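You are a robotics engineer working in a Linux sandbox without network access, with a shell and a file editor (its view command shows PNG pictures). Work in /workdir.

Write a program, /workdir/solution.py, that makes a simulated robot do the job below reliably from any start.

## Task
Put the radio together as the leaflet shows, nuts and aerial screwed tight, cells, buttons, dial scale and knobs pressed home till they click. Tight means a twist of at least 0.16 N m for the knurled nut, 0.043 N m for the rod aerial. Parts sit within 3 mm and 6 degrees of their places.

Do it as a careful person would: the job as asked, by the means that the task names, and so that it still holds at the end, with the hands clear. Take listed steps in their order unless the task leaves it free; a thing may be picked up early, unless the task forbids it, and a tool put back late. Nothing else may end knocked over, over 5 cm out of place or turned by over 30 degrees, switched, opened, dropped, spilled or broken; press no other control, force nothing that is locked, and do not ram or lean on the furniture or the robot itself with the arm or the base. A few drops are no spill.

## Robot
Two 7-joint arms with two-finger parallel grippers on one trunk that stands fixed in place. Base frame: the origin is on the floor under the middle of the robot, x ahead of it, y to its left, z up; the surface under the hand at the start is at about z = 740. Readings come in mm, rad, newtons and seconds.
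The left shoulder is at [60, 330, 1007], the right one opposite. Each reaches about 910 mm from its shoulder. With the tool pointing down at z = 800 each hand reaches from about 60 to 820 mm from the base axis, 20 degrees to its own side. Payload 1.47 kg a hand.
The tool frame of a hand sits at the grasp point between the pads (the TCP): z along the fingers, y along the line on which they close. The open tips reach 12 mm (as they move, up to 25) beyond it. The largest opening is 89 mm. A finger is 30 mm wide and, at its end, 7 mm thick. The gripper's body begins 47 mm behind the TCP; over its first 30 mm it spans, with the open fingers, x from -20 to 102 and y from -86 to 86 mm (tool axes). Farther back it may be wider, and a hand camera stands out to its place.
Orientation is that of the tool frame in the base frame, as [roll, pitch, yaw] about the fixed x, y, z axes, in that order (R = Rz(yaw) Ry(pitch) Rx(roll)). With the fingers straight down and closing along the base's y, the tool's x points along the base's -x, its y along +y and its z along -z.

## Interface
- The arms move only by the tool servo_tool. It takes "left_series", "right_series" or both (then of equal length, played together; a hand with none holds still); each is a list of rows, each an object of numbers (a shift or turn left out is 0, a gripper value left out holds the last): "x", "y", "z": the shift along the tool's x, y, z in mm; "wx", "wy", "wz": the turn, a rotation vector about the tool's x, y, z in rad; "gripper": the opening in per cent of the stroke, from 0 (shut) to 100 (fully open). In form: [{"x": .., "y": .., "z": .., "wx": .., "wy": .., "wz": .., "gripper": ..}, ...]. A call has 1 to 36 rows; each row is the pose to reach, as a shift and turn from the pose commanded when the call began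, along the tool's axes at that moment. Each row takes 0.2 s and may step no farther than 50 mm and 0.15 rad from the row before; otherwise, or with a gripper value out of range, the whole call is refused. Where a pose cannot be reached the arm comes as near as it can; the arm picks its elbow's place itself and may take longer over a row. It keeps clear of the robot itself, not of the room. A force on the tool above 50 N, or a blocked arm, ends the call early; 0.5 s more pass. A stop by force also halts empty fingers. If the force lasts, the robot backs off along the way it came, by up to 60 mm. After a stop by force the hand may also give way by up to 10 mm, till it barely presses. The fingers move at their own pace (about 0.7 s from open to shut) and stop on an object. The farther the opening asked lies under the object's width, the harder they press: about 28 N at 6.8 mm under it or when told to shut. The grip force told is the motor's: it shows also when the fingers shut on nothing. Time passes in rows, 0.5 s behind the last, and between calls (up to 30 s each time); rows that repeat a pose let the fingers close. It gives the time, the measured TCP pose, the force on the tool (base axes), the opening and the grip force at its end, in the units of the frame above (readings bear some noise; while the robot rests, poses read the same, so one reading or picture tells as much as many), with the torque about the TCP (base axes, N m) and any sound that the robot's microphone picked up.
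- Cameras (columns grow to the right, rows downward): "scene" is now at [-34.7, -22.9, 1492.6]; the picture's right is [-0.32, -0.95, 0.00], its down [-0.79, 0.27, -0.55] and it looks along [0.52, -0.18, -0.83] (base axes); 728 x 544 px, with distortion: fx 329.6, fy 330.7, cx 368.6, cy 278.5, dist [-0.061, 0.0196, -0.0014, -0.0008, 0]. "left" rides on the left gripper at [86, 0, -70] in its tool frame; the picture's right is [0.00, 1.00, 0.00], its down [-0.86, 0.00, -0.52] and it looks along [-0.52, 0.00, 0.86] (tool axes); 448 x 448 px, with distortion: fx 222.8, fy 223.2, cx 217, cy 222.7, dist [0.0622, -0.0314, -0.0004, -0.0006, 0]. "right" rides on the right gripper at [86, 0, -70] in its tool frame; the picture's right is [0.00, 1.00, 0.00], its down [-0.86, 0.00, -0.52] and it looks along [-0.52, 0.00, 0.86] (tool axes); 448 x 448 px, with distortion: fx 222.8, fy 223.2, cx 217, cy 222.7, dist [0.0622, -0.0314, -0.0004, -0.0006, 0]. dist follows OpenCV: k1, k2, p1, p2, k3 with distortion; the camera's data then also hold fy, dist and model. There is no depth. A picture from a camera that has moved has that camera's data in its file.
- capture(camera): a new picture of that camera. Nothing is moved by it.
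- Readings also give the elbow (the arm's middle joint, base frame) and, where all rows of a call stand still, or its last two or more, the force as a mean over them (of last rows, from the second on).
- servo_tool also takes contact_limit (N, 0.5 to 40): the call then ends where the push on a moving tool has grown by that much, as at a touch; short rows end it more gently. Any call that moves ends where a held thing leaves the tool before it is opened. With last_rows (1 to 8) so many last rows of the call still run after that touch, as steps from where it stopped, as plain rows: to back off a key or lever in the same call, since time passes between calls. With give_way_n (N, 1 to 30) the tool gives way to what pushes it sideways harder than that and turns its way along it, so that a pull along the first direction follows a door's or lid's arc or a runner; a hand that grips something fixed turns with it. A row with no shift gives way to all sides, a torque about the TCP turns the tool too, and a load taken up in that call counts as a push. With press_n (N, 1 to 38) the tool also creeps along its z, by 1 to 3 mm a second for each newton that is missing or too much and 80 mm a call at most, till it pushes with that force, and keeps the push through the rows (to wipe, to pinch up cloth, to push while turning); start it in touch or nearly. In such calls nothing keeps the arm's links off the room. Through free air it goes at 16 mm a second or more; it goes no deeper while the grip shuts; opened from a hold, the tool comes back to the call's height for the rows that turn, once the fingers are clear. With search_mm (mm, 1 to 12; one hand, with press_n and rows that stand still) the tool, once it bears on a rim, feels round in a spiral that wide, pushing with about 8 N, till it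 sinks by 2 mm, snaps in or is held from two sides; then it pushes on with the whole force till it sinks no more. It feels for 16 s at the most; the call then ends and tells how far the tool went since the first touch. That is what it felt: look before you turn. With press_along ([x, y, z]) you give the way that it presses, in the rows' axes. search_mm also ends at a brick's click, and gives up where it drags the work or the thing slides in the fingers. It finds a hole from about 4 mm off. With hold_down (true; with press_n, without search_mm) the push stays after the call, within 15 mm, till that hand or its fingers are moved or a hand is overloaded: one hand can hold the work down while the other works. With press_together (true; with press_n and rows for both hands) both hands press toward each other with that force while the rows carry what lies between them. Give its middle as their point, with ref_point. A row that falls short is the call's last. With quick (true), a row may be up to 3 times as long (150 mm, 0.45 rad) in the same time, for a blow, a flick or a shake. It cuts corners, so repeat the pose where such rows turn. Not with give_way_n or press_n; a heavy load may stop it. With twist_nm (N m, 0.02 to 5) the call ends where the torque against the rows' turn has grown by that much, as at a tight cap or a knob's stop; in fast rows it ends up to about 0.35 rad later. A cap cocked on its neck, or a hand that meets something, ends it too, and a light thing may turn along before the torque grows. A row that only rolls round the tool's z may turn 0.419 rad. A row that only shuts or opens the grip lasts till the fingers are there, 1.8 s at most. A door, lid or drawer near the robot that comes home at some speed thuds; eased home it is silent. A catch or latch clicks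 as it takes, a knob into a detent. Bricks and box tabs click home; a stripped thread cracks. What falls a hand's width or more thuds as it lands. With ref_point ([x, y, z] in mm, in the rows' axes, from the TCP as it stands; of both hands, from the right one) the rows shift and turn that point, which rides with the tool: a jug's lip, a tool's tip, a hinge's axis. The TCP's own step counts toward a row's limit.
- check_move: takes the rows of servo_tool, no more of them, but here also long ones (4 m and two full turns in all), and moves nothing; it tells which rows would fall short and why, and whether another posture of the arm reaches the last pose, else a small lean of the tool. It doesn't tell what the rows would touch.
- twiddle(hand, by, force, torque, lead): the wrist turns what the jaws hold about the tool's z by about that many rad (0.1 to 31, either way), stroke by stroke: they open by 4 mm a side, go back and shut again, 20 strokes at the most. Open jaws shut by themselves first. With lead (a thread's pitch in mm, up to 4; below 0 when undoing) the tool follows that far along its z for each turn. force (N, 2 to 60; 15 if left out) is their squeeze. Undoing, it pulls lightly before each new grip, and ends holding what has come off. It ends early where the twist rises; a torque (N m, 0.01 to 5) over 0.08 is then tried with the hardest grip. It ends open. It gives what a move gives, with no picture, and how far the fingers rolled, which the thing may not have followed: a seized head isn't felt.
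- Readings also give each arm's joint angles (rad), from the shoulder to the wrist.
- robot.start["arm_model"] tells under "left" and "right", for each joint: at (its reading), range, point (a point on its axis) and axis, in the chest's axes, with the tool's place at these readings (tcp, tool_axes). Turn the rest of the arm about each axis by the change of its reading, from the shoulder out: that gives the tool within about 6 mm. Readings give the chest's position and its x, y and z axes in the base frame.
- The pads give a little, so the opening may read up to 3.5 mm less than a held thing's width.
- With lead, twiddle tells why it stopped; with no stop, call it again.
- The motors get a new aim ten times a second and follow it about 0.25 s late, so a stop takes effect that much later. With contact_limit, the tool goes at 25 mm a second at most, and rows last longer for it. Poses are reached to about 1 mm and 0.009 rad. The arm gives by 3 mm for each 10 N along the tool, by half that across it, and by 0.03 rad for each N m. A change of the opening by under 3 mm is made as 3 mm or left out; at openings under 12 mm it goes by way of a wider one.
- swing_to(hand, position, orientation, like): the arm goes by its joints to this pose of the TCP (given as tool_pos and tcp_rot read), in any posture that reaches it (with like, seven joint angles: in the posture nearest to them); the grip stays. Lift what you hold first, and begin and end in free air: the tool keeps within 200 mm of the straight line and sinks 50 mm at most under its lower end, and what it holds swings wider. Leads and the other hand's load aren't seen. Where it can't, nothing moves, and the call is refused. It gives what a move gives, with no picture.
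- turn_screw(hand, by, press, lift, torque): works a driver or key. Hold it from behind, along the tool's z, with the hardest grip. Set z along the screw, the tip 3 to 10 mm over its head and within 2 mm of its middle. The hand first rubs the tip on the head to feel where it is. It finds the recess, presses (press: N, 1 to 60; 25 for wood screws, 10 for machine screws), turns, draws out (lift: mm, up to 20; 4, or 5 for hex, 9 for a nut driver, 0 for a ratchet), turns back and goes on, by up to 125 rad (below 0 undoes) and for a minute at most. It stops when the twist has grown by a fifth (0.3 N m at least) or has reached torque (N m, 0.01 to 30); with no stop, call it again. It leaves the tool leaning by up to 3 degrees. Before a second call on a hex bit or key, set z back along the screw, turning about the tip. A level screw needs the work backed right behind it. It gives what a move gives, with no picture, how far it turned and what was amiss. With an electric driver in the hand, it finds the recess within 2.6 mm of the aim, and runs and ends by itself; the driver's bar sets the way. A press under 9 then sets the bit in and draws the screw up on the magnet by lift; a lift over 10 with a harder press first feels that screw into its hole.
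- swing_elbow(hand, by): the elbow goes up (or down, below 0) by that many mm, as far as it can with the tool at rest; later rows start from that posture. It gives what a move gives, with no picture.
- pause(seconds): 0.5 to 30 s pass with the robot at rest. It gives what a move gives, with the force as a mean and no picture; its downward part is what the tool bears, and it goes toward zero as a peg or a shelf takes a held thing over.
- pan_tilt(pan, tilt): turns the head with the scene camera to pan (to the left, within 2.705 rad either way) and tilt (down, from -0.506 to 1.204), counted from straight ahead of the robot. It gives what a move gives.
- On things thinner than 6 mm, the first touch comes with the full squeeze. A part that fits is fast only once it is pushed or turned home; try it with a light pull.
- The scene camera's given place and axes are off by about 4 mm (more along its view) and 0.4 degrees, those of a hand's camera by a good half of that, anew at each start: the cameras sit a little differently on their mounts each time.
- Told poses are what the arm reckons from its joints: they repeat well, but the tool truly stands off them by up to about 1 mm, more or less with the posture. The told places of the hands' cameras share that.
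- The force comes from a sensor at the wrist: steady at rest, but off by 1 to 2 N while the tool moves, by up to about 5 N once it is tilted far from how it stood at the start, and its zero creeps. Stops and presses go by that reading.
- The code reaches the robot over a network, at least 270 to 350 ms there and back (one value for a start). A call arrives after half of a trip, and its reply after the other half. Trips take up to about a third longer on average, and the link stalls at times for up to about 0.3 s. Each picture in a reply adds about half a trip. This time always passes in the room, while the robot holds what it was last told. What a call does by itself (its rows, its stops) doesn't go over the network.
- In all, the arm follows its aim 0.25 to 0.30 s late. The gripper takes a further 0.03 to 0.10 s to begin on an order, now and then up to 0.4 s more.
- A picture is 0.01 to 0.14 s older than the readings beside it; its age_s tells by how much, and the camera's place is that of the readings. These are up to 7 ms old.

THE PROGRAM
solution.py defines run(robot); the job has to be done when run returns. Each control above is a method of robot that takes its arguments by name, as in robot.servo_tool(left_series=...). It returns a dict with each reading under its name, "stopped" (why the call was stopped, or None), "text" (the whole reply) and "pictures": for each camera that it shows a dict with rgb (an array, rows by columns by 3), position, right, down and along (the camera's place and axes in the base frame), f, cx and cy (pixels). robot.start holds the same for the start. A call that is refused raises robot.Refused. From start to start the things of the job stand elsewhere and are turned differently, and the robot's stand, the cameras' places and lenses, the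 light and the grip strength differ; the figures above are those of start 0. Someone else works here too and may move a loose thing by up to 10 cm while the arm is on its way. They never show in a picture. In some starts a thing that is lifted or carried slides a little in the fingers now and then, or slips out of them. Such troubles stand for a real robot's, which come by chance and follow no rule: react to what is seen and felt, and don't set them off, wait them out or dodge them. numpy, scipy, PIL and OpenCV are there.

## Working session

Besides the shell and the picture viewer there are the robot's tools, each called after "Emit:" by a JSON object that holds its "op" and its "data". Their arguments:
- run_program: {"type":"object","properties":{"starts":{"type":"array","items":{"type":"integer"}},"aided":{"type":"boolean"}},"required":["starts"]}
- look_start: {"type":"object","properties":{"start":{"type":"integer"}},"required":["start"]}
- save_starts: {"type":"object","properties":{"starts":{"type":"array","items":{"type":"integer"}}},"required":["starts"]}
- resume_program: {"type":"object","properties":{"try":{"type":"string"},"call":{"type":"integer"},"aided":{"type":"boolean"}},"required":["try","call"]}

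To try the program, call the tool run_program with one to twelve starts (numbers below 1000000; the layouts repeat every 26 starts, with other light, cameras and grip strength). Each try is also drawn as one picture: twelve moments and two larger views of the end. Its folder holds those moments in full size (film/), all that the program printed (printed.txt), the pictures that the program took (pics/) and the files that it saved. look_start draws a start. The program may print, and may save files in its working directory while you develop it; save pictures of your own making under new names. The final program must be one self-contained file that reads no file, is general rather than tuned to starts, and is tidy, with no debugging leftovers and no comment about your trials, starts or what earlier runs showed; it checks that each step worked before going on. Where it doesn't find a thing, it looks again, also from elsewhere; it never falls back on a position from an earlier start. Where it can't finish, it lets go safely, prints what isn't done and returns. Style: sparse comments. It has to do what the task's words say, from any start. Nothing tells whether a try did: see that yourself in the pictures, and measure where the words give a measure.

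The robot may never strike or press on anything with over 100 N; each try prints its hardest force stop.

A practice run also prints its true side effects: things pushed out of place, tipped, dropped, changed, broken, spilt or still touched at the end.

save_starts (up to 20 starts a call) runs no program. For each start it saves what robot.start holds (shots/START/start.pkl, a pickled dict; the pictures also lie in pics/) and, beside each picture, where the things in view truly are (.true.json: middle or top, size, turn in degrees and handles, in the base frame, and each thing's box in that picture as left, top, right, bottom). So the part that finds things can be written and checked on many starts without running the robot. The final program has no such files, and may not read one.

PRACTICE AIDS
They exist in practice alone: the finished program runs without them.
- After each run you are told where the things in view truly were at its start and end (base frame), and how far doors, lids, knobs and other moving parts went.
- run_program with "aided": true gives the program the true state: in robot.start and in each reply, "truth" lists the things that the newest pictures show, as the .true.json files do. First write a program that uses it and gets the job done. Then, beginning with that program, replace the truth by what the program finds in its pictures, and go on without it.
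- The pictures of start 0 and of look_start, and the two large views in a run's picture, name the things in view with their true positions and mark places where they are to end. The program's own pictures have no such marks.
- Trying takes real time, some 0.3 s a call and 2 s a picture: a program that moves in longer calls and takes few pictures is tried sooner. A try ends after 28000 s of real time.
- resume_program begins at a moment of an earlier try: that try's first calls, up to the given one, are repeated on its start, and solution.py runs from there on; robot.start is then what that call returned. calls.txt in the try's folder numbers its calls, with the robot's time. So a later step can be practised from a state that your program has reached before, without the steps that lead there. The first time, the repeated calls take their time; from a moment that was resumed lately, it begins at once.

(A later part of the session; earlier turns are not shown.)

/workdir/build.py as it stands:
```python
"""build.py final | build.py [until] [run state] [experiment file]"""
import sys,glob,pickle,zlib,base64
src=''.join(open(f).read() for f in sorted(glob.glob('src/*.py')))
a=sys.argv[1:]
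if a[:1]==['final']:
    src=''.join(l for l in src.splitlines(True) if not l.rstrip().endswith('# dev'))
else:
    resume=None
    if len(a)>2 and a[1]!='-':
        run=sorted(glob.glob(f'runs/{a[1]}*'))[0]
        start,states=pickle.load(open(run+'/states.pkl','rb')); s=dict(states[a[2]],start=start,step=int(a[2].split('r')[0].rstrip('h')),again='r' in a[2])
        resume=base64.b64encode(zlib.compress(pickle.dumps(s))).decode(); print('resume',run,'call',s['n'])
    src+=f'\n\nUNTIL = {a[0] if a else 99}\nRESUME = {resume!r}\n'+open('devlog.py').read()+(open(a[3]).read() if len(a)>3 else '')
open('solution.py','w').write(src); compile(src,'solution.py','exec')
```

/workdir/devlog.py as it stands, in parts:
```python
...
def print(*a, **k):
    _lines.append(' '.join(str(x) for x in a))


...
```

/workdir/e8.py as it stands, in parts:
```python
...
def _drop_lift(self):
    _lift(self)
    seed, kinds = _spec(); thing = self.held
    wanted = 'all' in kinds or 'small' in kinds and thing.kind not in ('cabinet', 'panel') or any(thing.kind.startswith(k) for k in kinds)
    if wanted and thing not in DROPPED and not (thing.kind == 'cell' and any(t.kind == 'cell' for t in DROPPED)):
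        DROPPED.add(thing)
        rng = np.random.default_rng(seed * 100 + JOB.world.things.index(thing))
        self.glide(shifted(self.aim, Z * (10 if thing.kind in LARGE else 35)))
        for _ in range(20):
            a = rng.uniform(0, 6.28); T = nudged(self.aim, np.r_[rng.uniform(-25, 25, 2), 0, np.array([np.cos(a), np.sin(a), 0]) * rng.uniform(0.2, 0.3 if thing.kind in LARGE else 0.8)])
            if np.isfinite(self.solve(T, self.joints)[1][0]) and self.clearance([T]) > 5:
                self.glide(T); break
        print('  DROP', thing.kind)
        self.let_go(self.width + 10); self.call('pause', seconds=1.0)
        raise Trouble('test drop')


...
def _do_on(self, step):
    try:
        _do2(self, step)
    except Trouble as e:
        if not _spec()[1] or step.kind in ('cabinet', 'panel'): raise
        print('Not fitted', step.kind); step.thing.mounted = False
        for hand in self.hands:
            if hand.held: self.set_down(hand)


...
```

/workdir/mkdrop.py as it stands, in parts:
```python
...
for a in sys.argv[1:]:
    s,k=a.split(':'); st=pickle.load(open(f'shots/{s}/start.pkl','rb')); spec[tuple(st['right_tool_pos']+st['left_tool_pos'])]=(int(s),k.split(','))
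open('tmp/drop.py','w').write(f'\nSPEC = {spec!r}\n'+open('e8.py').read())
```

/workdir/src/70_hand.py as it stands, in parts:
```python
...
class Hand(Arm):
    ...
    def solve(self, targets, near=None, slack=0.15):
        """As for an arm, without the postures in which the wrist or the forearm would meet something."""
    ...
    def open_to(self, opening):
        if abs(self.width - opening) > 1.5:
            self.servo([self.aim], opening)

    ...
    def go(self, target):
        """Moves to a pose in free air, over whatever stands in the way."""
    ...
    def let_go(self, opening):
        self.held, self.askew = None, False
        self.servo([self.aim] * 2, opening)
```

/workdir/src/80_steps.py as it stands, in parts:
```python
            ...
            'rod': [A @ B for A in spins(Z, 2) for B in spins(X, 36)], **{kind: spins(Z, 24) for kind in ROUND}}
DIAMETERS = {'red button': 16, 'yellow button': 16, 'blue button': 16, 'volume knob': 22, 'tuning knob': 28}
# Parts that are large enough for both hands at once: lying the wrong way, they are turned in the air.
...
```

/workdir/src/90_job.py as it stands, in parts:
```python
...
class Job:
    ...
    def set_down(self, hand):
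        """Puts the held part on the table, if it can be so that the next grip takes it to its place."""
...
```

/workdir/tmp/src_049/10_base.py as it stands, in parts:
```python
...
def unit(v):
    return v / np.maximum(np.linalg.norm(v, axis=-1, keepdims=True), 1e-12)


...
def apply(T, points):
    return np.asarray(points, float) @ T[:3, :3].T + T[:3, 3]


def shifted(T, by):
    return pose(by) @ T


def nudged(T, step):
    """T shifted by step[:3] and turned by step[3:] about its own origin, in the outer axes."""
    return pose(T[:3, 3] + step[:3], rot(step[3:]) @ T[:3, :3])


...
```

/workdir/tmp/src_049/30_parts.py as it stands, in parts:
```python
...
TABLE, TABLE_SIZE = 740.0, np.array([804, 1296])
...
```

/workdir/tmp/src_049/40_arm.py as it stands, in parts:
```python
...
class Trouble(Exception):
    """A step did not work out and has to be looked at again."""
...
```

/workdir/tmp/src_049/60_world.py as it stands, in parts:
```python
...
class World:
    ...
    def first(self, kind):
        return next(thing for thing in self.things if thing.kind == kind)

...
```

```bash
cd /workdir && cat > e10.py <<'E'

_place, _screw, _do2, DROPPED, ATTEMPTS = Job.place, Job.screw, Job.do, set(), 9


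def _drop_place(self, step):
    thing, hand = step.thing, self.right
    if thing.kind not in ('cabinet', 'panel', 'blue button') and thing not in DROPPED and not (thing.kind == 'cell' and sum(t.kind == 'cell' for t in DROPPED) > 1):
        DROPPED.add(thing)
        rng = np.random.default_rng(int(abs(sum(LOG.start['right_tool_pos'])) * 10) * 100 + self.world.things.index(thing))
        base = self.world.first(step.base)
        seats = [base.pose @ step.seat @ S @ inv(hand.grip) for S in step.turns]
        T = seats[np.argmin(hand.solve(seats)[1])]
        back = (hand.tool - T)[:3, 3] * (1, 1, 0)
        T = shifted(T, unit(back) * min(np.linalg.norm(back), rng.uniform(0, 130)))
        T = shifted(T, Z * (TABLE + rng.uniform(135, 165) + 10 * (step.base == 'panel') - apply(T @ hand.grip, thing.shape.corners)[:, 2].min()))
        for _ in range(20):
            U = nudged(T, np.r_[rng.uniform(-15, 15, 2), 0, rng.uniform(-0.15, 0.15, 2), rng.uniform(-0.5, 0.5)])
            if np.isfinite(hand.solve(U)[1][0]):
                hand.go(U)
                print('  DROP', thing.kind, apply(inv(base.pose), thing.middle))
                hand.let_go(hand.width + 8); hand.open_to(0)
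                raise Trouble('test drop')
    return _place(self, step)


def _do_on(self, step):
    try:
        _do2(self, step)
    except Trouble as e:
        if step.kind in ('cabinet', 'panel', 'handle'): raise
        print('Not fitted', step.kind); step.thing.mounted = False
        for hand in self.hands:
            if hand.held: self.set_down(hand)


Job.place, Job.screw, Job.do = _drop_place, lambda self, step: step.kind == 'aerial' or _screw(self, step), _do_on
E
tail -32 devlog.py; rm -rf tmp/src_052; cp -r src tmp/src_052; python3 build.py 99 - - e10.py
```

```text
        if saved:
            LOG.last = dict(LOG.start); LOG.start = saved['start']
            job = Job(LOG); things = job.world.things; job.world.table = saved.get('table', np.round(saved['things'][0][1][:2, 3] + (36, -263)))
            for th, (_, T, m, q) in zip(things, saved['things']):
                th.pose, th.mounted, th.quality = (None if T is None else pose(T[:3, 3], rot(rotvec(T[:3, :3])))), m, q
            if job.world.first('cabinet').mounted: job.world.close_up() if job.world.first('cabinet').pose is not None and not job.world.first('panel').mounted else setattr(job.world.first('chassis'), 'shape', shape_of('case'))
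            for s, k in zip(job.steps, saved['steps']):
                s.thing = None if k is None else things[k]
            for s in job.steps:
                s.thing = s.thing or next(t for t in things if t.kind == s.kind and all(t is not o.thing for o in job.steps))
            for h in (job.left, job.right):
                h.__dict__.update(saved['hands'][h.side]); h.held = None if h.held is None else things[h.held]; h.read(saved['last'])
            if 'experiment' in globals():
                experiment(job)
            else:
                if saved['again']: job.recover(job.steps[saved['step']], 1)
                for step in job.steps[saved['step']:]:
                    job.do(step)
                job.withdraw()
        else:
            _run(LOG)
    except _Stop:
        pass
    except Exception:
        print('\n'.join(l for l in _tb.format_exc().split('\n')[-14:] if '^^' not in l)); _say(_tb.format_exc()[-120:])
    finally:
        open('dev.txt', 'w').write('\n'.join(_lines) + '\n')
        _say(sum(s.done for s in JOB.steps), 'done;', ' / '.join(l[:70] for l in _lines if ': the ' in l[:20] or l.startswith('Not'))[:400], '; real', round(_time.time() - t), 'cpu', round(_time.process_time() - c), 'MB', __import__('resource').getrusage(0).ru_maxrss // 1024, 'calls', LOG.n, 'in calls', round(sum(l[3] for l in LOG.log)))
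        for k in range(0, len(LOG.log) + 1, 400):
            _pickle.dump(({a: b for a, b in LOG.start.items() if a != 'pictures'}, LOG.log[k:k + 400]), open(f'log{k // 400 or ""}.pkl', 'wb'))
        _pickle.dump(RECORDS, open('records.pkl', 'wb'))
        _pickle.dump(({a: b for a, b in LOG.start.items() if a != 'pictures'}, STATES), open('states.pkl', 'wb'))
```

```bash
cd /workdir && sed -i "s/if ': the ' in l\[:20\] or l.startswith('Not'))\[:400\]/if ': the ' in l[:20] and 'DROPPED' not in globals() or l.startswith('Not'))[:400]/" devlog.py && python3 build.py 99 - - e10.py
```

```text
(no output)
```

Emit:
{"op": "run_program", "data": {"starts": [104,105,107,109,116,117,121,122,123], "aided": true}}

```text
start 104: the program ran to its end; ended at 265 s after 123 calls; force stops 0; side effects: none; picture: runs/052_start104/film.png
truly, at the start (base frame, mm): radio chassis middle [556.0, -286.0, 796.0], turned -90.0 degrees; transformer middle [701.0, 112.0, 755.0], turned -24.0 degrees; square speaker middle [278.0, -59.0, 750.0], turned -140.0 degrees; amplifier board middle [654.0, -13.0, 783.0], turned -90.0 degrees; tuner board middle [655.0, -89.0, 778.0], turned -90.0 degrees; ferrite rod middle [534.0, 65.0, 754.0], turned -90.0 degrees; radio cabinet middle [683.0, -544.0, 784.0], turned -123.0 degrees; control panel middle [489.0, -553.0, 750.0], turned 86.0 degrees; carrying handle middle [645.0, -295.0, 758.0], turned -90.0 degrees; radio cell middle [759.0, 71.0, 753.0], turned 39.0 degrees; radio cell middle [374.0, 96.0, 753.0], turned 59.0 degrees; radio cell middle [620.0, 113.0, 761.0], turned -40.0 degrees; knurled nut middle [711.0, -270.0, 746.0], turned 161.0 degrees; knurled nut middle [405.0, -104.0, 746.0], turned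 156.0 degrees; red band button middle [602.0, -67.0, 754.0], turned -171.0 degrees; yellow band button middle [708.0, -129.0, 746.0], turned -19.0 degrees
truly, at the end (base frame, mm): radio chassis middle [556.0, -286.0, 796.0], turned -90.0 degrees; transformer middle [305.0, 176.0, 756.0], turned -126.0 degrees; square speaker middle [278.0, -59.0, 750.0], turned -140.0 degrees; amplifier board middle [654.0, -13.0, 783.0], turned -90.0 degrees; tuner board middle [655.0, -89.0, 778.0], turned -90.0 degrees; ferrite rod middle [534.0, 65.0, 754.0], turned -90.0 degrees; control panel middle [489.0, -553.0, 750.0], turned 86.0 degrees; carrying handle middle [330.0, -241.0, 758.0], turned -150.0 degrees; radio cell middle [759.0, 71.0, 753.0], turned 39.0 degrees; radio cell middle [374.0, 96.0, 753.0], turned 59.0 degrees; radio cell middle [620.0, 113.0, 761.0], turned -40.0 degrees; knurled nut middle [711.0, -270.0, 746.0], turned 161.0 degrees; knurled nut middle [405.0, -104.0, 746.0], turned 156.0 degrees; red band button middle [602.0, -67.0, 754.0], turned -171.0 degrees; yellow band button middle [708.0, -129.0, 746.0], turned -19.0 degrees; blue band button middle [460.0, -216.0, 746.0], turned -106.0 degrees
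elf))
                                                    ~~~~~~^^^^^^
RecursionError: maximum recursion depth exceeded

0 done;  ; real 361 cpu 53 MB 451 calls 123 in calls 231

start 105: the program ran to its end; ended at 214 s after 99 calls; force stops 0; side effects: ra transformer is still touched; picture: runs/052_start105/film.png
truly, at the start (base frame, mm): radio chassis middle [440.0, -455.0, 796.0], turned -162.0 degrees; transformer middle [705.0, -51.0, 751.0], turned 3.0 degrees; square speaker middle [755.0, 3.0, 750.0], turned 37.0 degrees; amplifier board middle [654.0, -113.0, 783.0], turned -90.0 degrees; tuner board middle [655.0, -189.0, 778.0], turned -90.0 degrees; ferrite rod middle [739.0, -244.0, 746.0], turned -79.0 degrees; radio cabinet middle [657.0, -698.0, 784.0], turned -41.0 degrees; control panel middle [382.0, -668.0, 750.0], turned -138.0 degrees; carrying handle middle [654.0, -407.0, 758.0], turned -94.0 degrees; radio cell middle [335.0, -75.0, 753.0], turned -140.0 degrees; radio cell middle [606.0, -231.0, 761.0], turned 173.0 degrees; radio cell middle [593.0, 103.0, 753.0], turned -7.0 degrees; knurled nut middle [704.0, -118.0, 746.0], turned 39.0 degrees; knurled nut middle [476.0, 52.0, 746.0], turned 94.0 degrees; red band button middle [330.0, -8.0, 746.0], turned 137.0 degrees; yellow band button middle [515.0, -11.0, 754.0], turned -126.0 degrees
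truly, at the end (base frame, mm): radio chassis middle [440.0, -455.0, 796.0], turned -162.0 degrees; transformer middle [362.0, -209.0, 791.0], turned -61.0 degrees; square speaker middle [755.0, 3.0, 750.0], turned 37.0 degrees; amplifier board middle [654.0, -113.0, 783.0], turned -90.0 degrees; tuner board middle [655.0, -189.0, 778.0], turned -90.0 degrees; ferrite rod middle [739.0, -244.0, 746.0], turned -79.0 degrees; radio cabinet middle [657.0, -698.0, 784.0], turned -41.0 degrees; control panel middle [382.0, -668.0, 750.0], turned -138.0 degrees; carrying handle middle [654.0, -407.0, 758.0], turned -94.0 degrees; radio cell middle [335.0, -75.0, 753.0], turned -140.0 degrees; radio cell middle [606.0, -231.0, 761.0], turned 173.0 degrees; radio cell middle [593.0, 103.0, 753.0], turned -7.0 degrees; knurled nut middle [476.0, 52.0, 746.0], turned 94.0 degrees; red band button middle [330.0, -8.0, 746.0], turned 137.0 degrees; yellow band button middle [515.0, -11.0, 754.0], turned -126.0 degrees; blue band button middle [351.0, -309.0, 746.0], turned 162.0 degrees
elf))
                                                    ~~~~~~^^^^^^
RecursionError: maximum recursion depth exceeded

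0 done;  ; real 316 cpu 48 MB 440 calls 99 in calls 179

start 107: the program ran to its end; ended at 261 s after 126 calls; force stops 0; side effects: ra transformer is still touched; picture: runs/052_start107/film.png
truly, at the start (base frame, mm): radio chassis middle [529.0, -406.0, 796.0], turned -86.0 degrees; transformer middle [701.0, -393.0, 751.0], turned -133.0 degrees; square speaker middle [551.0, 13.0, 758.0], turned -154.0 degrees; amplifier board middle [654.0, -113.0, 783.0], turned -90.0 degrees; tuner board middle [655.0, -189.0, 778.0], turned -90.0 degrees; ferrite rod middle [798.0, -28.0, 746.0], turned 81.0 degrees; radio cabinet middle [703.0, -673.0, 784.0], turned -103.0 degrees; control panel middle [386.0, -711.0, 750.0], turned 10.0 degrees; carrying handle middle [645.0, -467.0, 758.0], turned -78.0 degrees; radio cell middle [752.0, -46.0, 753.0], turned 101.0 degrees; radio cell middle [316.0, 10.0, 753.0], turned 7.0 degrees; radio cell middle [535.0, -265.0, 761.0], turned 149.0 degrees; knurled nut middle [478.0, -95.0, 754.0], turned 171.0 degrees; knurled nut middle [404.0, -195.0, 746.0], turned 49.0 degrees; red band button middle [381.0, -22.0, 746.0], turned -15.0 degrees; yellow band button middle [405.0, 37.0, 746.0], turned -32.0 degrees
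truly, at the end (base frame, mm): radio chassis middle [529.0, -406.0, 796.0], turned -86.0 degrees; transformer middle [362.0, -296.0, 791.0], turned -31.0 degrees; square speaker middle [551.0, 13.0, 758.0], turned -155.0 degrees; amplifier board middle [653.0, -113.0, 783.0], turned -91.0 degrees; tuner board middle [652.0, -189.0, 778.0], turned -91.0 degrees; ferrite rod middle [798.0, -28.0, 746.0], turned 81.0 degrees; radio cabinet middle [703.0, -673.0, 784.0], turned -103.0 degrees; control panel middle [386.0, -711.0, 750.0], turned 10.0 degrees; carrying handle middle [645.0, -467.0, 758.0], turned -78.0 degrees; radio cell middle [752.0, -46.0, 753.0], turned 101.0 degrees; radio cell middle [316.0, 10.0, 753.0], turned 7.0 degrees; radio cell middle [530.0, -264.0, 761.0], turned 148.0 degrees; knurled nut middle [476.0, -94.0, 754.0], turned 171.0 degrees; knurled nut middle [404.0, -195.0, 746.0], turned 49.0 degrees; red band button middle [381.0, -22.0, 746.0], turned -15.0 degrees; yellow band button middle [405.0, 37.0, 746.0], turned -32.0 degrees
elf))
                                                    ~~~~~~^^^^^^
RecursionError: maximum recursion depth exceeded

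0 done;  ; real 373 cpu 57 MB 452 calls 126 in calls 231

start 109: the program ran to its end; ended at 221 s after 105 calls; force stops 0; side effects: ra transformer is still touched; picture: runs/052_start109/film.png
truly, at the start (base frame, mm): radio chassis middle [419.0, -288.0, 796.0], turned -67.0 degrees; transformer middle [732.0, 83.0, 751.0], turned 26.0 degrees; square speaker middle [360.0, 96.0, 750.0], turned -112.0 degrees; amplifier board middle [654.0, -13.0, 783.0], turned -90.0 degrees; tuner board middle [655.0, -89.0, 778.0], turned -90.0 degrees; ferrite rod middle [804.0, 28.0, 746.0], turned -160.0 degrees; radio cabinet middle [703.0, -617.0, 784.0], turned 100.0 degrees; control panel middle [431.0, -552.0, 750.0], turned -156.0 degrees; carrying handle middle [645.0, -295.0, 758.0], turned -90.0 degrees; radio cell middle [529.0, -120.0, 761.0], turned -35.0 degrees; radio cell middle [700.0, -281.0, 753.0], turned -56.0 degrees; radio cell middle [376.0, -142.0, 753.0], turned 52.0 degrees; knurled nut middle [364.0, -74.0, 746.0], turned 111.0 degrees; knurled nut middle [320.0, -127.0, 746.0], turned 157.0 degrees; red band button middle [460.0, 113.0, 754.0], turned -85.0 degrees; yellow band button middle [538.0, -344.0, 746.0], turned -47.0 degrees
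truly, at the end (base frame, mm): radio chassis middle [419.0, -288.0, 796.0], turned -67.0 degrees; transformer middle [335.0, -423.0, 792.0], turned -120.0 degrees; square speaker middle [360.0, 96.0, 750.0], turned -112.0 degrees; amplifier board middle [654.0, -13.0, 783.0], turned -90.0 degrees; tuner board middle [655.0, -89.0, 778.0], turned -90.0 degrees; ferrite rod middle [804.0, 28.0, 746.0], turned -160.0 degrees; radio cabinet middle [703.0, -617.0, 784.0], turned 100.0 degrees; control panel middle [431.0, -552.0, 750.0], turned -156.0 degrees; carrying handle middle [645.0, -295.0, 758.0], turned -90.0 degrees; radio cell middle [529.0, -120.0, 761.0], turned -35.0 degrees; radio cell middle [700.0, -281.0, 753.0], turned -56.0 degrees; radio cell middle [376.0, -142.0, 753.0], turned 52.0 degrees; knurled nut middle [364.0, -74.0, 746.0], turned 111.0 degrees; knurled nut middle [320.0, -127.0, 746.0], turned 157.0 degrees; red band button middle [460.0, 113.0, 754.0], turned -85.0 degrees; yellow band button middle [538.0, -344.0, 746.0], turned -47.0 degrees
elf))
                                                    ~~~~~~^^^^^^
RecursionError: maximum recursion depth exceeded

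0 done;  ; real 323 cpu 51 MB 451 calls 105 in calls 190

start 116: the program ran to its end; ended at 189 s after 86 calls; force stops 0; side effects: ra transformer is still touched; picture: runs/052_start116/film.png
truly, at the start (base frame, mm): radio chassis middle [538.0, -358.0, 796.0], turned -94.0 degrees; transformer middle [531.0, 179.0, 751.0], turned -72.0 degrees; square speaker middle [833.0, 34.0, 750.0], turned -111.0 degrees; amplifier board middle [695.0, -58.0, 783.0], turned -89.0 degrees; tuner board middle [697.0, -134.0, 778.0], turned -89.0 degrees; ferrite rod middle [384.0, -300.0, 746.0], turned -124.0 degrees; radio cabinet middle [781.0, -609.0, 784.0], turned 173.0 degrees; control panel middle [492.0, -625.0, 750.0], turned 119.0 degrees; carrying handle middle [661.0, -424.0, 758.0], turned -92.0 degrees; radio cell middle [604.0, 68.0, 761.0], turned 52.0 degrees; radio cell middle [358.0, -153.0, 753.0], turned -3.0 degrees; radio cell middle [714.0, -348.0, 753.0], turned 69.0 degrees; knurled nut middle [444.0, -409.0, 746.0], turned 39.0 degrees; knurled nut middle [661.0, 126.0, 746.0], turned 28.0 degrees; red band button middle [348.0, -75.0, 746.0], turned -124.0 degrees; yellow band button middle [367.0, -196.0, 746.0], turned 52.0 degrees
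truly, at the end (base frame, mm): radio chassis middle [538.0, -358.0, 796.0], turned -94.0 degrees; transformer middle [366.0, 30.0, 791.0], turned 88.0 degrees; square speaker middle [833.0, 34.0, 750.0], turned -111.0 degrees; amplifier board middle [695.0, -58.0, 783.0], turned -89.0 degrees; ferrite rod middle [384.0, -300.0, 746.0], turned -124.0 degrees; radio cabinet middle [781.0, -609.0, 784.0], turned 173.0 degrees; control panel middle [492.0, -625.0, 750.0], turned 119.0 degrees; radio cell middle [604.0, 68.0, 761.0], turned 52.0 degrees; radio cell middle [358.0, -153.0, 753.0], turned -3.0 degrees; knurled nut middle [444.0, -409.0, 746.0], turned 39.0 degrees; red band button middle [348.0, -75.0, 746.0], turned -124.0 degrees; yellow band button middle [367.0, -196.0, 746.0], turned 52.0 degrees; volume knob middle [503.0, 24.0, 756.0], turned -79.0 degrees; dial scale middle [575.0, -88.0, 758.0], turned -89.0 degrees; radio parts board middle [611.0, -73.0, 757.0], turned -89.0 degrees; battery carton middle [505.0, 468.0, 748.0], turned -95.0 degrees
elf))
                                                    ~~~~~~^^^^^^
RecursionError: maximum recursion depth exceeded

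0 done;  ; real 285 cpu 42 MB 452 calls 86 in calls 165

start 117: the program ran to its end; ended at 479 s after 240 calls; force stops 0; side effects: ra transformer is still touched; picture: runs/052_start117/film.png
truly, at the start (base frame, mm): radio chassis middle [504.0, -333.0, 796.0], turned -158.0 degrees; transformer middle [445.0, 79.0, 751.0], turned -34.0 degrees; square speaker middle [434.0, -92.0, 750.0], turned -22.0 degrees; amplifier board middle [704.0, -63.0, 783.0], turned -90.0 degrees; tuner board middle [705.0, -139.0, 778.0], turned -90.0 degrees; ferrite rod middle [619.0, 149.0, 746.0], turned 96.0 degrees; radio cabinet middle [757.0, -619.0, 784.0], turned 21.0 degrees; control panel middle [522.0, -613.0, 750.0], turned -154.0 degrees; carrying handle middle [696.0, -332.0, 758.0], turned -100.0 degrees; radio cell middle [532.0, -186.0, 761.0], turned 132.0 degrees; radio cell middle [832.0, 15.0, 753.0], turned 74.0 degrees; radio cell middle [750.0, 90.0, 753.0], turned 8.0 degrees; knurled nut middle [661.0, -161.0, 754.0], turned 84.0 degrees; knurled nut middle [519.0, -481.0, 746.0], turned -146.0 degrees; red band button middle [626.0, -198.0, 754.0], turned 106.0 degrees; yellow band button middle [706.0, 33.0, 754.0], turned -13.0 degrees
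truly, at the end (base frame, mm): radio chassis middle [504.0, -333.0, 796.0], turned -158.0 degrees; transformer middle [330.0, 33.0, 791.0], turned 90.0 degrees; square speaker middle [434.0, -92.0, 750.0], turned -22.0 degrees; amplifier board middle [706.0, -62.0, 783.0], turned -91.0 degrees; tuner board middle [706.0, -139.0, 778.0], turned -91.0 degrees; ferrite rod middle [619.0, 149.0, 746.0], turned 96.0 degrees; radio cabinet middle [757.0, -619.0, 784.0], turned 21.0 degrees; control panel middle [522.0, -613.0, 750.0], turned -154.0 degrees; radio cell middle [360.0, -240.0, 753.0], turned 0.0 degrees; radio cell middle [832.0, 15.0, 753.0], turned 74.0 degrees; radio cell middle [750.0, 90.0, 753.0], turned 8.0 degrees; knurled nut middle [519.0, -481.0, 746.0], turned -146.0 degrees; yellow band button middle [711.0, 33.0, 754.0], turned -14.0 degrees; volume knob middle [418.0, -18.0, 748.0], turned 109.0 degrees; rod aerial middle [708.0, -199.0, 802.0], turned -91.0 degrees; radio parts board middle [622.0, -75.0, 757.0], turned -91.0 degrees
elf))
                                                    ~~~~~~^^^^^^
RecursionError: maximum recursion depth exceeded

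0 done;  ; real 603 cpu 88 MB 451 calls 240 in calls 426

start 121: the program ran to its end; ended at 240 s after 112 calls; force stops 0; side effects: ra transformer is still touched; picture: runs/052_start121/film.png
truly, at the start (base frame, mm): radio chassis middle [357.0, -366.0, 796.0], turned -8.0 degrees; transformer middle [406.0, -64.0, 751.0], turned -4.0 degrees; square speaker middle [703.0, 40.0, 756.0], turned -169.0 degrees; amplifier board middle [662.0, -23.0, 783.0], turned -88.0 degrees; tuner board middle [666.0, -99.0, 778.0], turned -88.0 degrees; ferrite rod middle [496.0, 29.0, 754.0], turned 178.0 degrees; radio cabinet middle [638.0, -618.0, 784.0], turned 81.0 degrees; control panel middle [392.0, -533.0, 750.0], turned -142.0 degrees; carrying handle middle [640.0, -388.0, 758.0], turned 171.0 degrees; radio cell middle [521.0, -205.0, 757.0], turned 110.0 degrees; radio cell middle [556.0, 197.0, 753.0], turned -8.0 degrees; radio cell middle [491.0, -305.0, 753.0], turned -122.0 degrees; knurled nut middle [374.0, -267.0, 746.0], turned 128.0 degrees; knurled nut middle [457.0, -125.0, 750.0], turned 47.0 degrees; red band button middle [519.0, -363.0, 746.0], turned -41.0 degrees; yellow band button middle [716.0, -143.0, 748.0], turned -88.0 degrees
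truly, at the end (base frame, mm): radio chassis middle [357.0, -366.0, 796.0], turned -8.0 degrees; transformer middle [334.0, -88.0, 791.0], turned 119.0 degrees; square speaker middle [703.0, 40.0, 756.0], turned -169.0 degrees; amplifier board middle [662.0, -23.0, 783.0], turned -88.0 degrees; tuner board middle [666.0, -99.0, 778.0], turned -88.0 degrees; ferrite rod middle [496.0, 29.0, 754.0], turned 178.0 degrees; control panel middle [392.0, -533.0, 750.0], turned -142.0 degrees; carrying handle middle [640.0, -388.0, 758.0], turned 171.0 degrees; radio cell middle [521.0, -205.0, 757.0], turned 110.0 degrees; radio cell middle [556.0, 197.0, 753.0], turned -8.0 degrees; radio cell middle [491.0, -305.0, 753.0], turned -122.0 degrees; knurled nut middle [374.0, -267.0, 746.0], turned 128.0 degrees; knurled nut middle [457.0, -125.0, 750.0], turned 47.0 degrees; yellow band button middle [716.0, -143.0, 748.0], turned -88.0 degrees; blue band button middle [651.0, 140.0, 746.0], turned -169.0 degrees; volume knob middle [363.0, -194.0, 748.0], turned -44.0 degrees
elf))
                                                    ~~~~~~^^^^^^
RecursionError: maximum recursion depth exceeded

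0 done;  ; real 311 cpu 48 MB 452 calls 112 in calls 188

start 122: the program ran to its end; ended at 238 s after 123 calls; force stops 0; side effects: ra transformer is still touched; picture: runs/052_start122/film.png
truly, at the start (base frame, mm): radio chassis middle [590.0, -322.0, 796.0], turned -89.0 degrees; transformer middle [358.0, -129.0, 751.0], turned -108.0 degrees; square speaker middle [753.0, 112.0, 756.0], turned 66.0 degrees; amplifier board middle [704.0, -13.0, 783.0], turned -90.0 degrees; tuner board middle [705.0, -89.0, 778.0], turned -90.0 degrees; ferrite rod middle [536.0, -181.0, 746.0], turned 2.0 degrees; radio cabinet middle [715.0, -612.0, 784.0], turned -48.0 degrees; control panel middle [436.0, -558.0, 750.0], turned -21.0 degrees; carrying handle middle [704.0, -369.0, 758.0], turned -109.0 degrees; radio cell middle [508.0, 15.0, 761.0], turned -128.0 degrees; radio cell middle [613.0, 218.0, 753.0], turned -37.0 degrees; radio cell middle [536.0, 95.0, 761.0], turned -4.0 degrees; knurled nut middle [386.0, -372.0, 746.0], turned -144.0 degrees; knurled nut middle [401.0, -197.0, 746.0], turned -166.0 degrees; yellow band button middle [494.0, -230.0, 746.0], turned -175.0 degrees; blue band button middle [703.0, -241.0, 746.0], turned 143.0 degrees
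truly, at the end (base frame, mm): radio chassis middle [590.0, -322.0, 796.0], turned -89.0 degrees; transformer middle [333.0, -26.0, 791.0], turned 151.0 degrees; square speaker middle [753.0, 112.0, 756.0], turned 66.0 degrees; amplifier board middle [704.0, -13.0, 783.0], turned -90.0 degrees; tuner board middle [705.0, -89.0, 778.0], turned -90.0 degrees; ferrite rod middle [536.0, -181.0, 746.0], turned 2.0 degrees; control panel middle [436.0, -558.0, 750.0], turned -21.0 degrees; radio cell middle [508.0, 15.0, 761.0], turned -128.0 degrees; radio cell middle [613.0, 218.0, 753.0], turned -37.0 degrees; radio cell middle [536.0, 95.0, 761.0], turned -4.0 degrees; knurled nut middle [386.0, -372.0, 746.0], turned -144.0 degrees; knurled nut middle [401.0, -197.0, 746.0], turned -166.0 degrees; yellow band button middle [494.0, -230.0, 746.0], turned -175.0 degrees; volume knob middle [412.0, -102.0, 748.0], turned 18.0 degrees; tuning knob middle [461.0, -393.0, 748.0], turned 84.0 degrees; dial scale middle [584.0, -41.0, 758.0], turned -90.0 degrees
elf))
                                                    ~~~~~~^^^^^^
RecursionError: maximum recursion depth exceeded

0 done;  ; real 337 cpu 48 MB 452 calls 123 in calls 202

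start 123: the program ran to its end; ended at 269 s after 123 calls; force stops 0; side effects: ra transformer is still touched; picture: runs/052_start123/film.png
truly, at the start (base frame, mm): radio chassis middle [516.0, -303.0, 796.0], turned 83.0 degrees; transformer middle [478.0, 182.0, 751.0], turned -86.0 degrees; square speaker middle [724.0, 101.0, 750.0], turned -80.0 degrees; amplifier board middle [654.0, -13.0, 783.0], turned -90.0 degrees; tuner board middle [655.0, -89.0, 778.0], turned -90.0 degrees; ferrite rod middle [735.0, -5.0, 746.0], turned 108.0 degrees; radio cabinet middle [768.0, -562.0, 784.0], turned -146.0 degrees; control panel middle [451.0, -625.0, 750.0], turned 177.0 degrees; carrying handle middle [393.0, -352.0, 758.0], turned 62.0 degrees; radio cell middle [464.0, -167.0, 761.0], turned -87.0 degrees; radio cell middle [353.0, -150.0, 753.0], turned -103.0 degrees; radio cell middle [376.0, -110.0, 753.0], turned 113.0 degrees; knurled nut middle [685.0, 174.0, 746.0], turned 160.0 degrees; knurled nut middle [735.0, -258.0, 746.0], turned -6.0 degrees; red band button middle [607.0, -171.0, 754.0], turned -167.0 degrees; yellow band button middle [492.0, -106.0, 754.0], turned -49.0 degrees
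truly, at the end (base frame, mm): radio chassis middle [517.0, -303.0, 796.0], turned 83.0 degrees; transformer middle [304.0, 34.0, 791.0], turned -29.0 degrees; square speaker middle [724.0, 101.0, 750.0], turned -80.0 degrees; amplifier board middle [654.0, -13.0, 783.0], turned -90.0 degrees; tuner board middle [655.0, -89.0, 778.0], turned -90.0 degrees; ferrite rod middle [735.0, -5.0, 746.0], turned 108.0 degrees; control panel middle [451.0, -625.0, 750.0], turned 177.0 degrees; carrying handle middle [331.0, -331.0, 758.0], turned 0.0 degrees; radio cell middle [464.0, -167.0, 761.0], turned -87.0 degrees; radio cell middle [353.0, -150.0, 753.0], turned -103.0 degrees; radio cell middle [376.0, -110.0, 753.0], turned 113.0 degrees; knurled nut middle [685.0, 174.0, 746.0], turned 160.0 degrees; knurled nut middle [735.0, -258.0, 746.0], turned -6.0 degrees; red band button middle [607.0, -171.0, 754.0], turned -167.0 degrees; yellow band button middle [492.0, -106.0, 754.0], turned -49.0 degrees; blue band button middle [537.0, 199.0, 746.0], turned 132.0 degrees
elf))
                                                    ~~~~~~^^^^^^
RecursionError: maximum recursion depth exceeded

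0 done;  ; real 365 cpu 60 MB 451 calls 123 in calls 217
```

```bash
cd /workdir && cat e10.py && tail -30 runs/052_start104/dev.txt | cut -c1-200 && cat devlog.py | head -150
```

```text
_place, _screw, _do2, DROPPED, ATTEMPTS = Job.place, Job.screw, Job.do, set(), 9


def _drop_place(self, step):
    thing, hand = step.thing, self.right
    if thing.kind not in ('cabinet', 'panel', 'blue button') and thing not in DROPPED and not (thing.kind == 'cell' and sum(t.kind == 'cell' for t in DROPPED) > 1):
        DROPPED.add(thing)
        rng = np.random.default_rng(int(abs(sum(LOG.start['right_tool_pos'])) * 10) * 100 + self.world.things.index(thing))
        base = self.world.first(step.base)
        seats = [base.pose @ step.seat @ S @ inv(hand.grip) for S in step.turns]
        T = seats[np.argmin(hand.solve(seats)[1])]
        back = (hand.tool - T)[:3, 3] * (1, 1, 0)
        T = shifted(T, unit(back) * min(np.linalg.norm(back), rng.uniform(0, 130)))
        T = shifted(T, Z * (TABLE + rng.uniform(135, 165) + 10 * (step.base == 'panel') - apply(T @ hand.grip, thing.shape.corners)[:, 2].min()))
        for _ in range(20):
            U = nudged(T, np.r_[rng.uniform(-15, 15, 2), 0, rng.uniform(-0.15, 0.15, 2), rng.uniform(-0.5, 0.5)])
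            if np.isfinite(hand.solve(U)[1][0]):
                hand.go(U)
                print('  DROP', thing.kind, apply(inv(base.pose), thing.middle))
                hand.let_go(hand.width + 8); hand.open_to(0)
                raise Trouble('test drop')
    return _place(self, step)


def _do_on(self, step):
    try:
        _do2(self, step)
    except Trouble as e:
        if step.kind in ('cabinet', 'panel', 'handle'): raise
        print('Not fitted', step.kind); step.thing.mounted = False
        for hand in self.hands:
            if hand.held: self.set_down(hand)


Job.place, Job.screw, Job.do = _drop_place, lambda self, step: step.kind == 'aerial' or _screw(self, step), _do_on
    [108] 239.6 servo l 8 {'contact_limit': 2.5}  [315.4, 171.0, 771.2] F [0.4, -1.4, 0.9] w 24.0 stopped in row 8 (left hand): the force on the tool changed by as much as was asked; the commanded pos
    [109] 241.0 servo l 2  g40 [315.3, 171.0, 771.2] F [0.2, -1.4, 0.6] w 39.9 
    [110] 242.3 servo l 2   [314.3, 171.7, 813.6] F [0.0, -1.6, 0.3] w 39.9 
    [111] 243.7 servo r 1  g31 [330.0, -639.3, 1059.9] F [0.2, 0.1, 0.0] w 30.9 
    [112] 245.1 servo l 2   [313.5, 171.7, 869.3] F [0.2, -1.5, 0.3] w 39.9 
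    [113] 247.3 swing l    [299.9, 430.1, 1060.4] F [0.4, -0.3, -0.1] w 39.9 
    [114] 250.2 swing r    [512.1, -263.5, 967.5] F [0.0, -0.3, 0.0] w 30.9 
    [115] 253.3 swing r    [258.8, 107.2, 871.0] F [-0.2, 0.4, 0.3] w 30.9 
    [116] 255.1 servo r 1   [258.7, 107.1, 852.5] F [0.3, -0.2, 0.2] w 30.9 
    [117] capture right
    [118] 257.1 servo r 3   [296.4, 172.4, 827.5] F [0.2, -0.2, 0.1] w 30.9 
    [119] capture right
  locate transformer True 0.64 [303.89 178.77 750.9 ] moved [ 3.89 -1.23  0.  ] tilt 0.0 
    [120] 259.3 servo r 1  g31 [302.5, 175.2, 807.7] F [0.2, -0.1, 0.2] w 30.9 
    [121] 261.3 servo r 6 {'contact_limit': 5}  [302.2, 175.3, 778.8] F [-0.1, 0.3, 0.2] w 30.9 
    [122] 263.0 servo r 2  g0 [302.3, 175.4, 779.2] F [0.1, 0.2, 0.3] w 12.9 
    [123] 264.4 servo r 3   [302.1, 175.0, 818.7] F [0.4, -0.2, -0.4] w 12.9 
  File "solution.py", line 2389, in _drop_place
    return _place(self, step)
  File "solution.py", line 2281, in _new_place
    return _place(self, step)
  File "solution.py", line 2281, in _new_place
    return _place(self, step)
  File "solution.py", line 2281, in _new_place
    return _place(self, step)
  [Previous line repeated 984 more times]
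  File "solution.py", line 2280, in _new_place
    STATES.setdefault(f'{self.steps.index(step)}h', _state(self))
RecursionError: maximum recursion depth exceeded



# ================================================================ development harness
import pickle as _pickle, time as _time, traceback as _tb, base64 as _b64, zlib as _zlib
np.set_printoptions(precision=2, suppress=True, linewidth=200)
_say, _lines = print, []


def print(*a, **k):
    _lines.append(' '.join(str(x) for x in a))


_KNOWN = ('clock', 'left_', 'right_', 'chest ', 'head pan')


class _Log:
    def __init__(s, robot, start, n):
        s._r, s.start, s.Refused, s.log, s.n, s.last = robot, start, robot.Refused, [], n, dict(robot.start)

    def __getattr__(s, name):
        def call(**k):
            t = _time.time(); s.n += 1
            try:
                r = getattr(s._r, name)(**k)
            except s.Refused as e:
                s.log.append((name, k, 'refused: ' + str(e), 0, s.n)); print(f'    [{s.n}] {name} REFUSED {e}'); raise
            q = {a: b for a, b in r.items() if a != 'pictures'}
            things = [(th.kind, th.pose, th.mounted) for th in JOB.world.things] if name == 'capture' and JOB else None
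            q['pictures'] = {c: {**{a: (cv2.imencode('.png', b)[1] if a == 'rgb' else b) for a, b in p.items()}, 'things': things, 'mount': getattr(JOB, c).mount if JOB and c != 'scene' else None} for c, p in r.get('pictures', {}).items()}
            s.log.append((name, k, q, _time.time() - t, s.n))
            if name == 'capture':
                print(f'    [{s.n}] capture', k['camera'])
            else:
                s.last.update(q)
                side = k.get('hand') or ('left' if 'left_series' in k else 'right')
                rows = k.get(side + '_series', [])
                extra = ' | '.join(l for l in r['text'].split('\n') if not l.startswith(_KNOWN) and 'joints allow' not in l)
                opts = {a: b for a, b in k.items() if a not in ('left_series', 'right_series', 'hand', 'position', 'orientation', 'like', 'press_along')}
                print(f'    [{s.n}] {r["clock"]} {name[:5]} {side[0]} {len(rows) or ""}', opts or '', f'g{rows[0]["gripper"] * .888:.0f}' if rows and 'gripper' in rows[0] else '',
                      r[side + '_tool_pos'], 'F', r[side + '_force'], 'w', r[side + '_gripper_width'], extra)
            return r
        return call


def _state(job):
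    things = job.world.things
    return dict(n=LOG.n, table=job.world.table, things=[(t.kind, t.pose, t.mounted, t.quality) for t in things], steps=[s.thing and things.index(s.thing) for s in job.steps],
                hands={h.side: dict(mount=h.mount, cast=h.cast, eyes=h.eyes[-40:], aim=h.aim, grip=h.grip, held_width=h.held_width, held=h.held and things.index(h.held)) for h in (job.left, job.right)},
                last={a: b for a, b in LOG.last.items() if a not in ('pictures', 'truth')})


JOB, STATES, _init, _do, _place, _run = None, {}, Job.__init__, Job.do, Job.place, run


def _new_init(self, robot):
    global JOB
    _init(self, robot); JOB = self


class _Stop(BaseException):
    pass


def _new_do(self, step):
    k = self.steps.index(step)
    STATES[str(k)] = _state(self)
    if k >= UNTIL:
        raise _Stop
    print(f'=== {k} {step.kind} at call {LOG.n}')
    return _do(self, step)


def _new_place(self, step):
    STATES.setdefault(f'{self.steps.index(step)}h', _state(self))
    return _place(self, step)


RECORDS, _look, _locate, _load, _radio = [], Hand.look, Job.locate, Job.sight_load, Job.sight_radio


def _new_look(self, target=None):
    view = _look(self, target); view.n = LOG.n
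    return view


def _record(how, thing, views):
    RECORDS.append((how, JOB.world.things.index(thing), [v.n for v in views], [(t.kind, t.pose, t.mounted) for t in JOB.world.things]))


def _new_locate(self, thing, views, *a, **k):
    r = _locate(self, thing, views, *a, **k)
    if r: _record('locate', thing, views)
    return r


def _new_load(self, hand, view):
    r = _load(self, hand, view); _record('load', hand.held, [view])
    return r


def _new_radio(self, base, views):
    r = _radio(self, base, views); _record('radio', base, views)
    return r


def _new_recover(self, step, attempt):
    STATES[f'{self.steps.index(step)}r{attempt}'] = _state(self)
    return _recover(self, step, attempt)


def _new_inspect(self, step):
    try:
        return _inspect(self, step)
    finally:
        RECORDS.append(('inspect', JOB.world.things.index(step.thing), [LOG.n], [(t.kind, t.pose, t.mounted) for t in JOB.world.things]))


_recover, Job.recover, _inspect, Job.inspect = Job.recover, _new_recover, Job.inspect, _new_inspect
Hand.look, Job.locate, Job.sight_load, Job.sight_radio = _new_look, _new_locate, _new_load, _new_radio
Job.__init__, Job.do, Job.place = _new_init, _new_do, _new_place


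def run(robot):
    global LOG
    t = _time.time(); c = _time.process_time()
    saved = RESUME and _pickle.loads(_zlib.decompress(_b64.b64decode(RESUME)))
    LOG = _Log(robot, {**saved['start'], **saved['last']} if saved else robot.start, saved['n'] if saved else 0)
    try:
        if saved:
            LOG.last = dict(LOG.start); LOG.start = saved['start']
            job = Job(LOG); things = job.world.things; job.world.table = saved.get('table', np.round(saved['things'][0][1][:2, 3] + (36, -263)))
            for th, (_, T, m, q) in zip(things, saved['things']):
                th.pose, th.mounted, th.quality = (None if T is None else pose(T[:3, 3], rot(rotvec(T[:3, :3])))), m, q
            if job.world.first('cabinet').mounted: job.world.close_up() if job.world.first('cabinet').pose is not None and not job.world.first('panel').mounted else setattr(job.world.first('chassis'), 'shape', shape_of('case'))
            for s, k in zip(job.steps, saved['steps']):
                s.thing = None if k is None else things[k]
            for s in job.steps:
                s.thing = s.thing or next(t for t in things if t.kind == s.kind and all(t is not o.thing for o in job.steps))
            for h in (job.left, job.right):
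                h.__dict__.update(saved['hands'][h.side]); h.held = None if h.held is None else things[h.held]; h.read(saved['last'])
            if 'experiment' in globals():
                experiment(job)
            else:
                if saved['again']: job.recover(job.steps[saved['step']], 1)
                for step in job.steps[saved['step']:]:
                    job.do(step)
                job.withdraw()
        else:
            _run(LOG)
    except _Stop:
```

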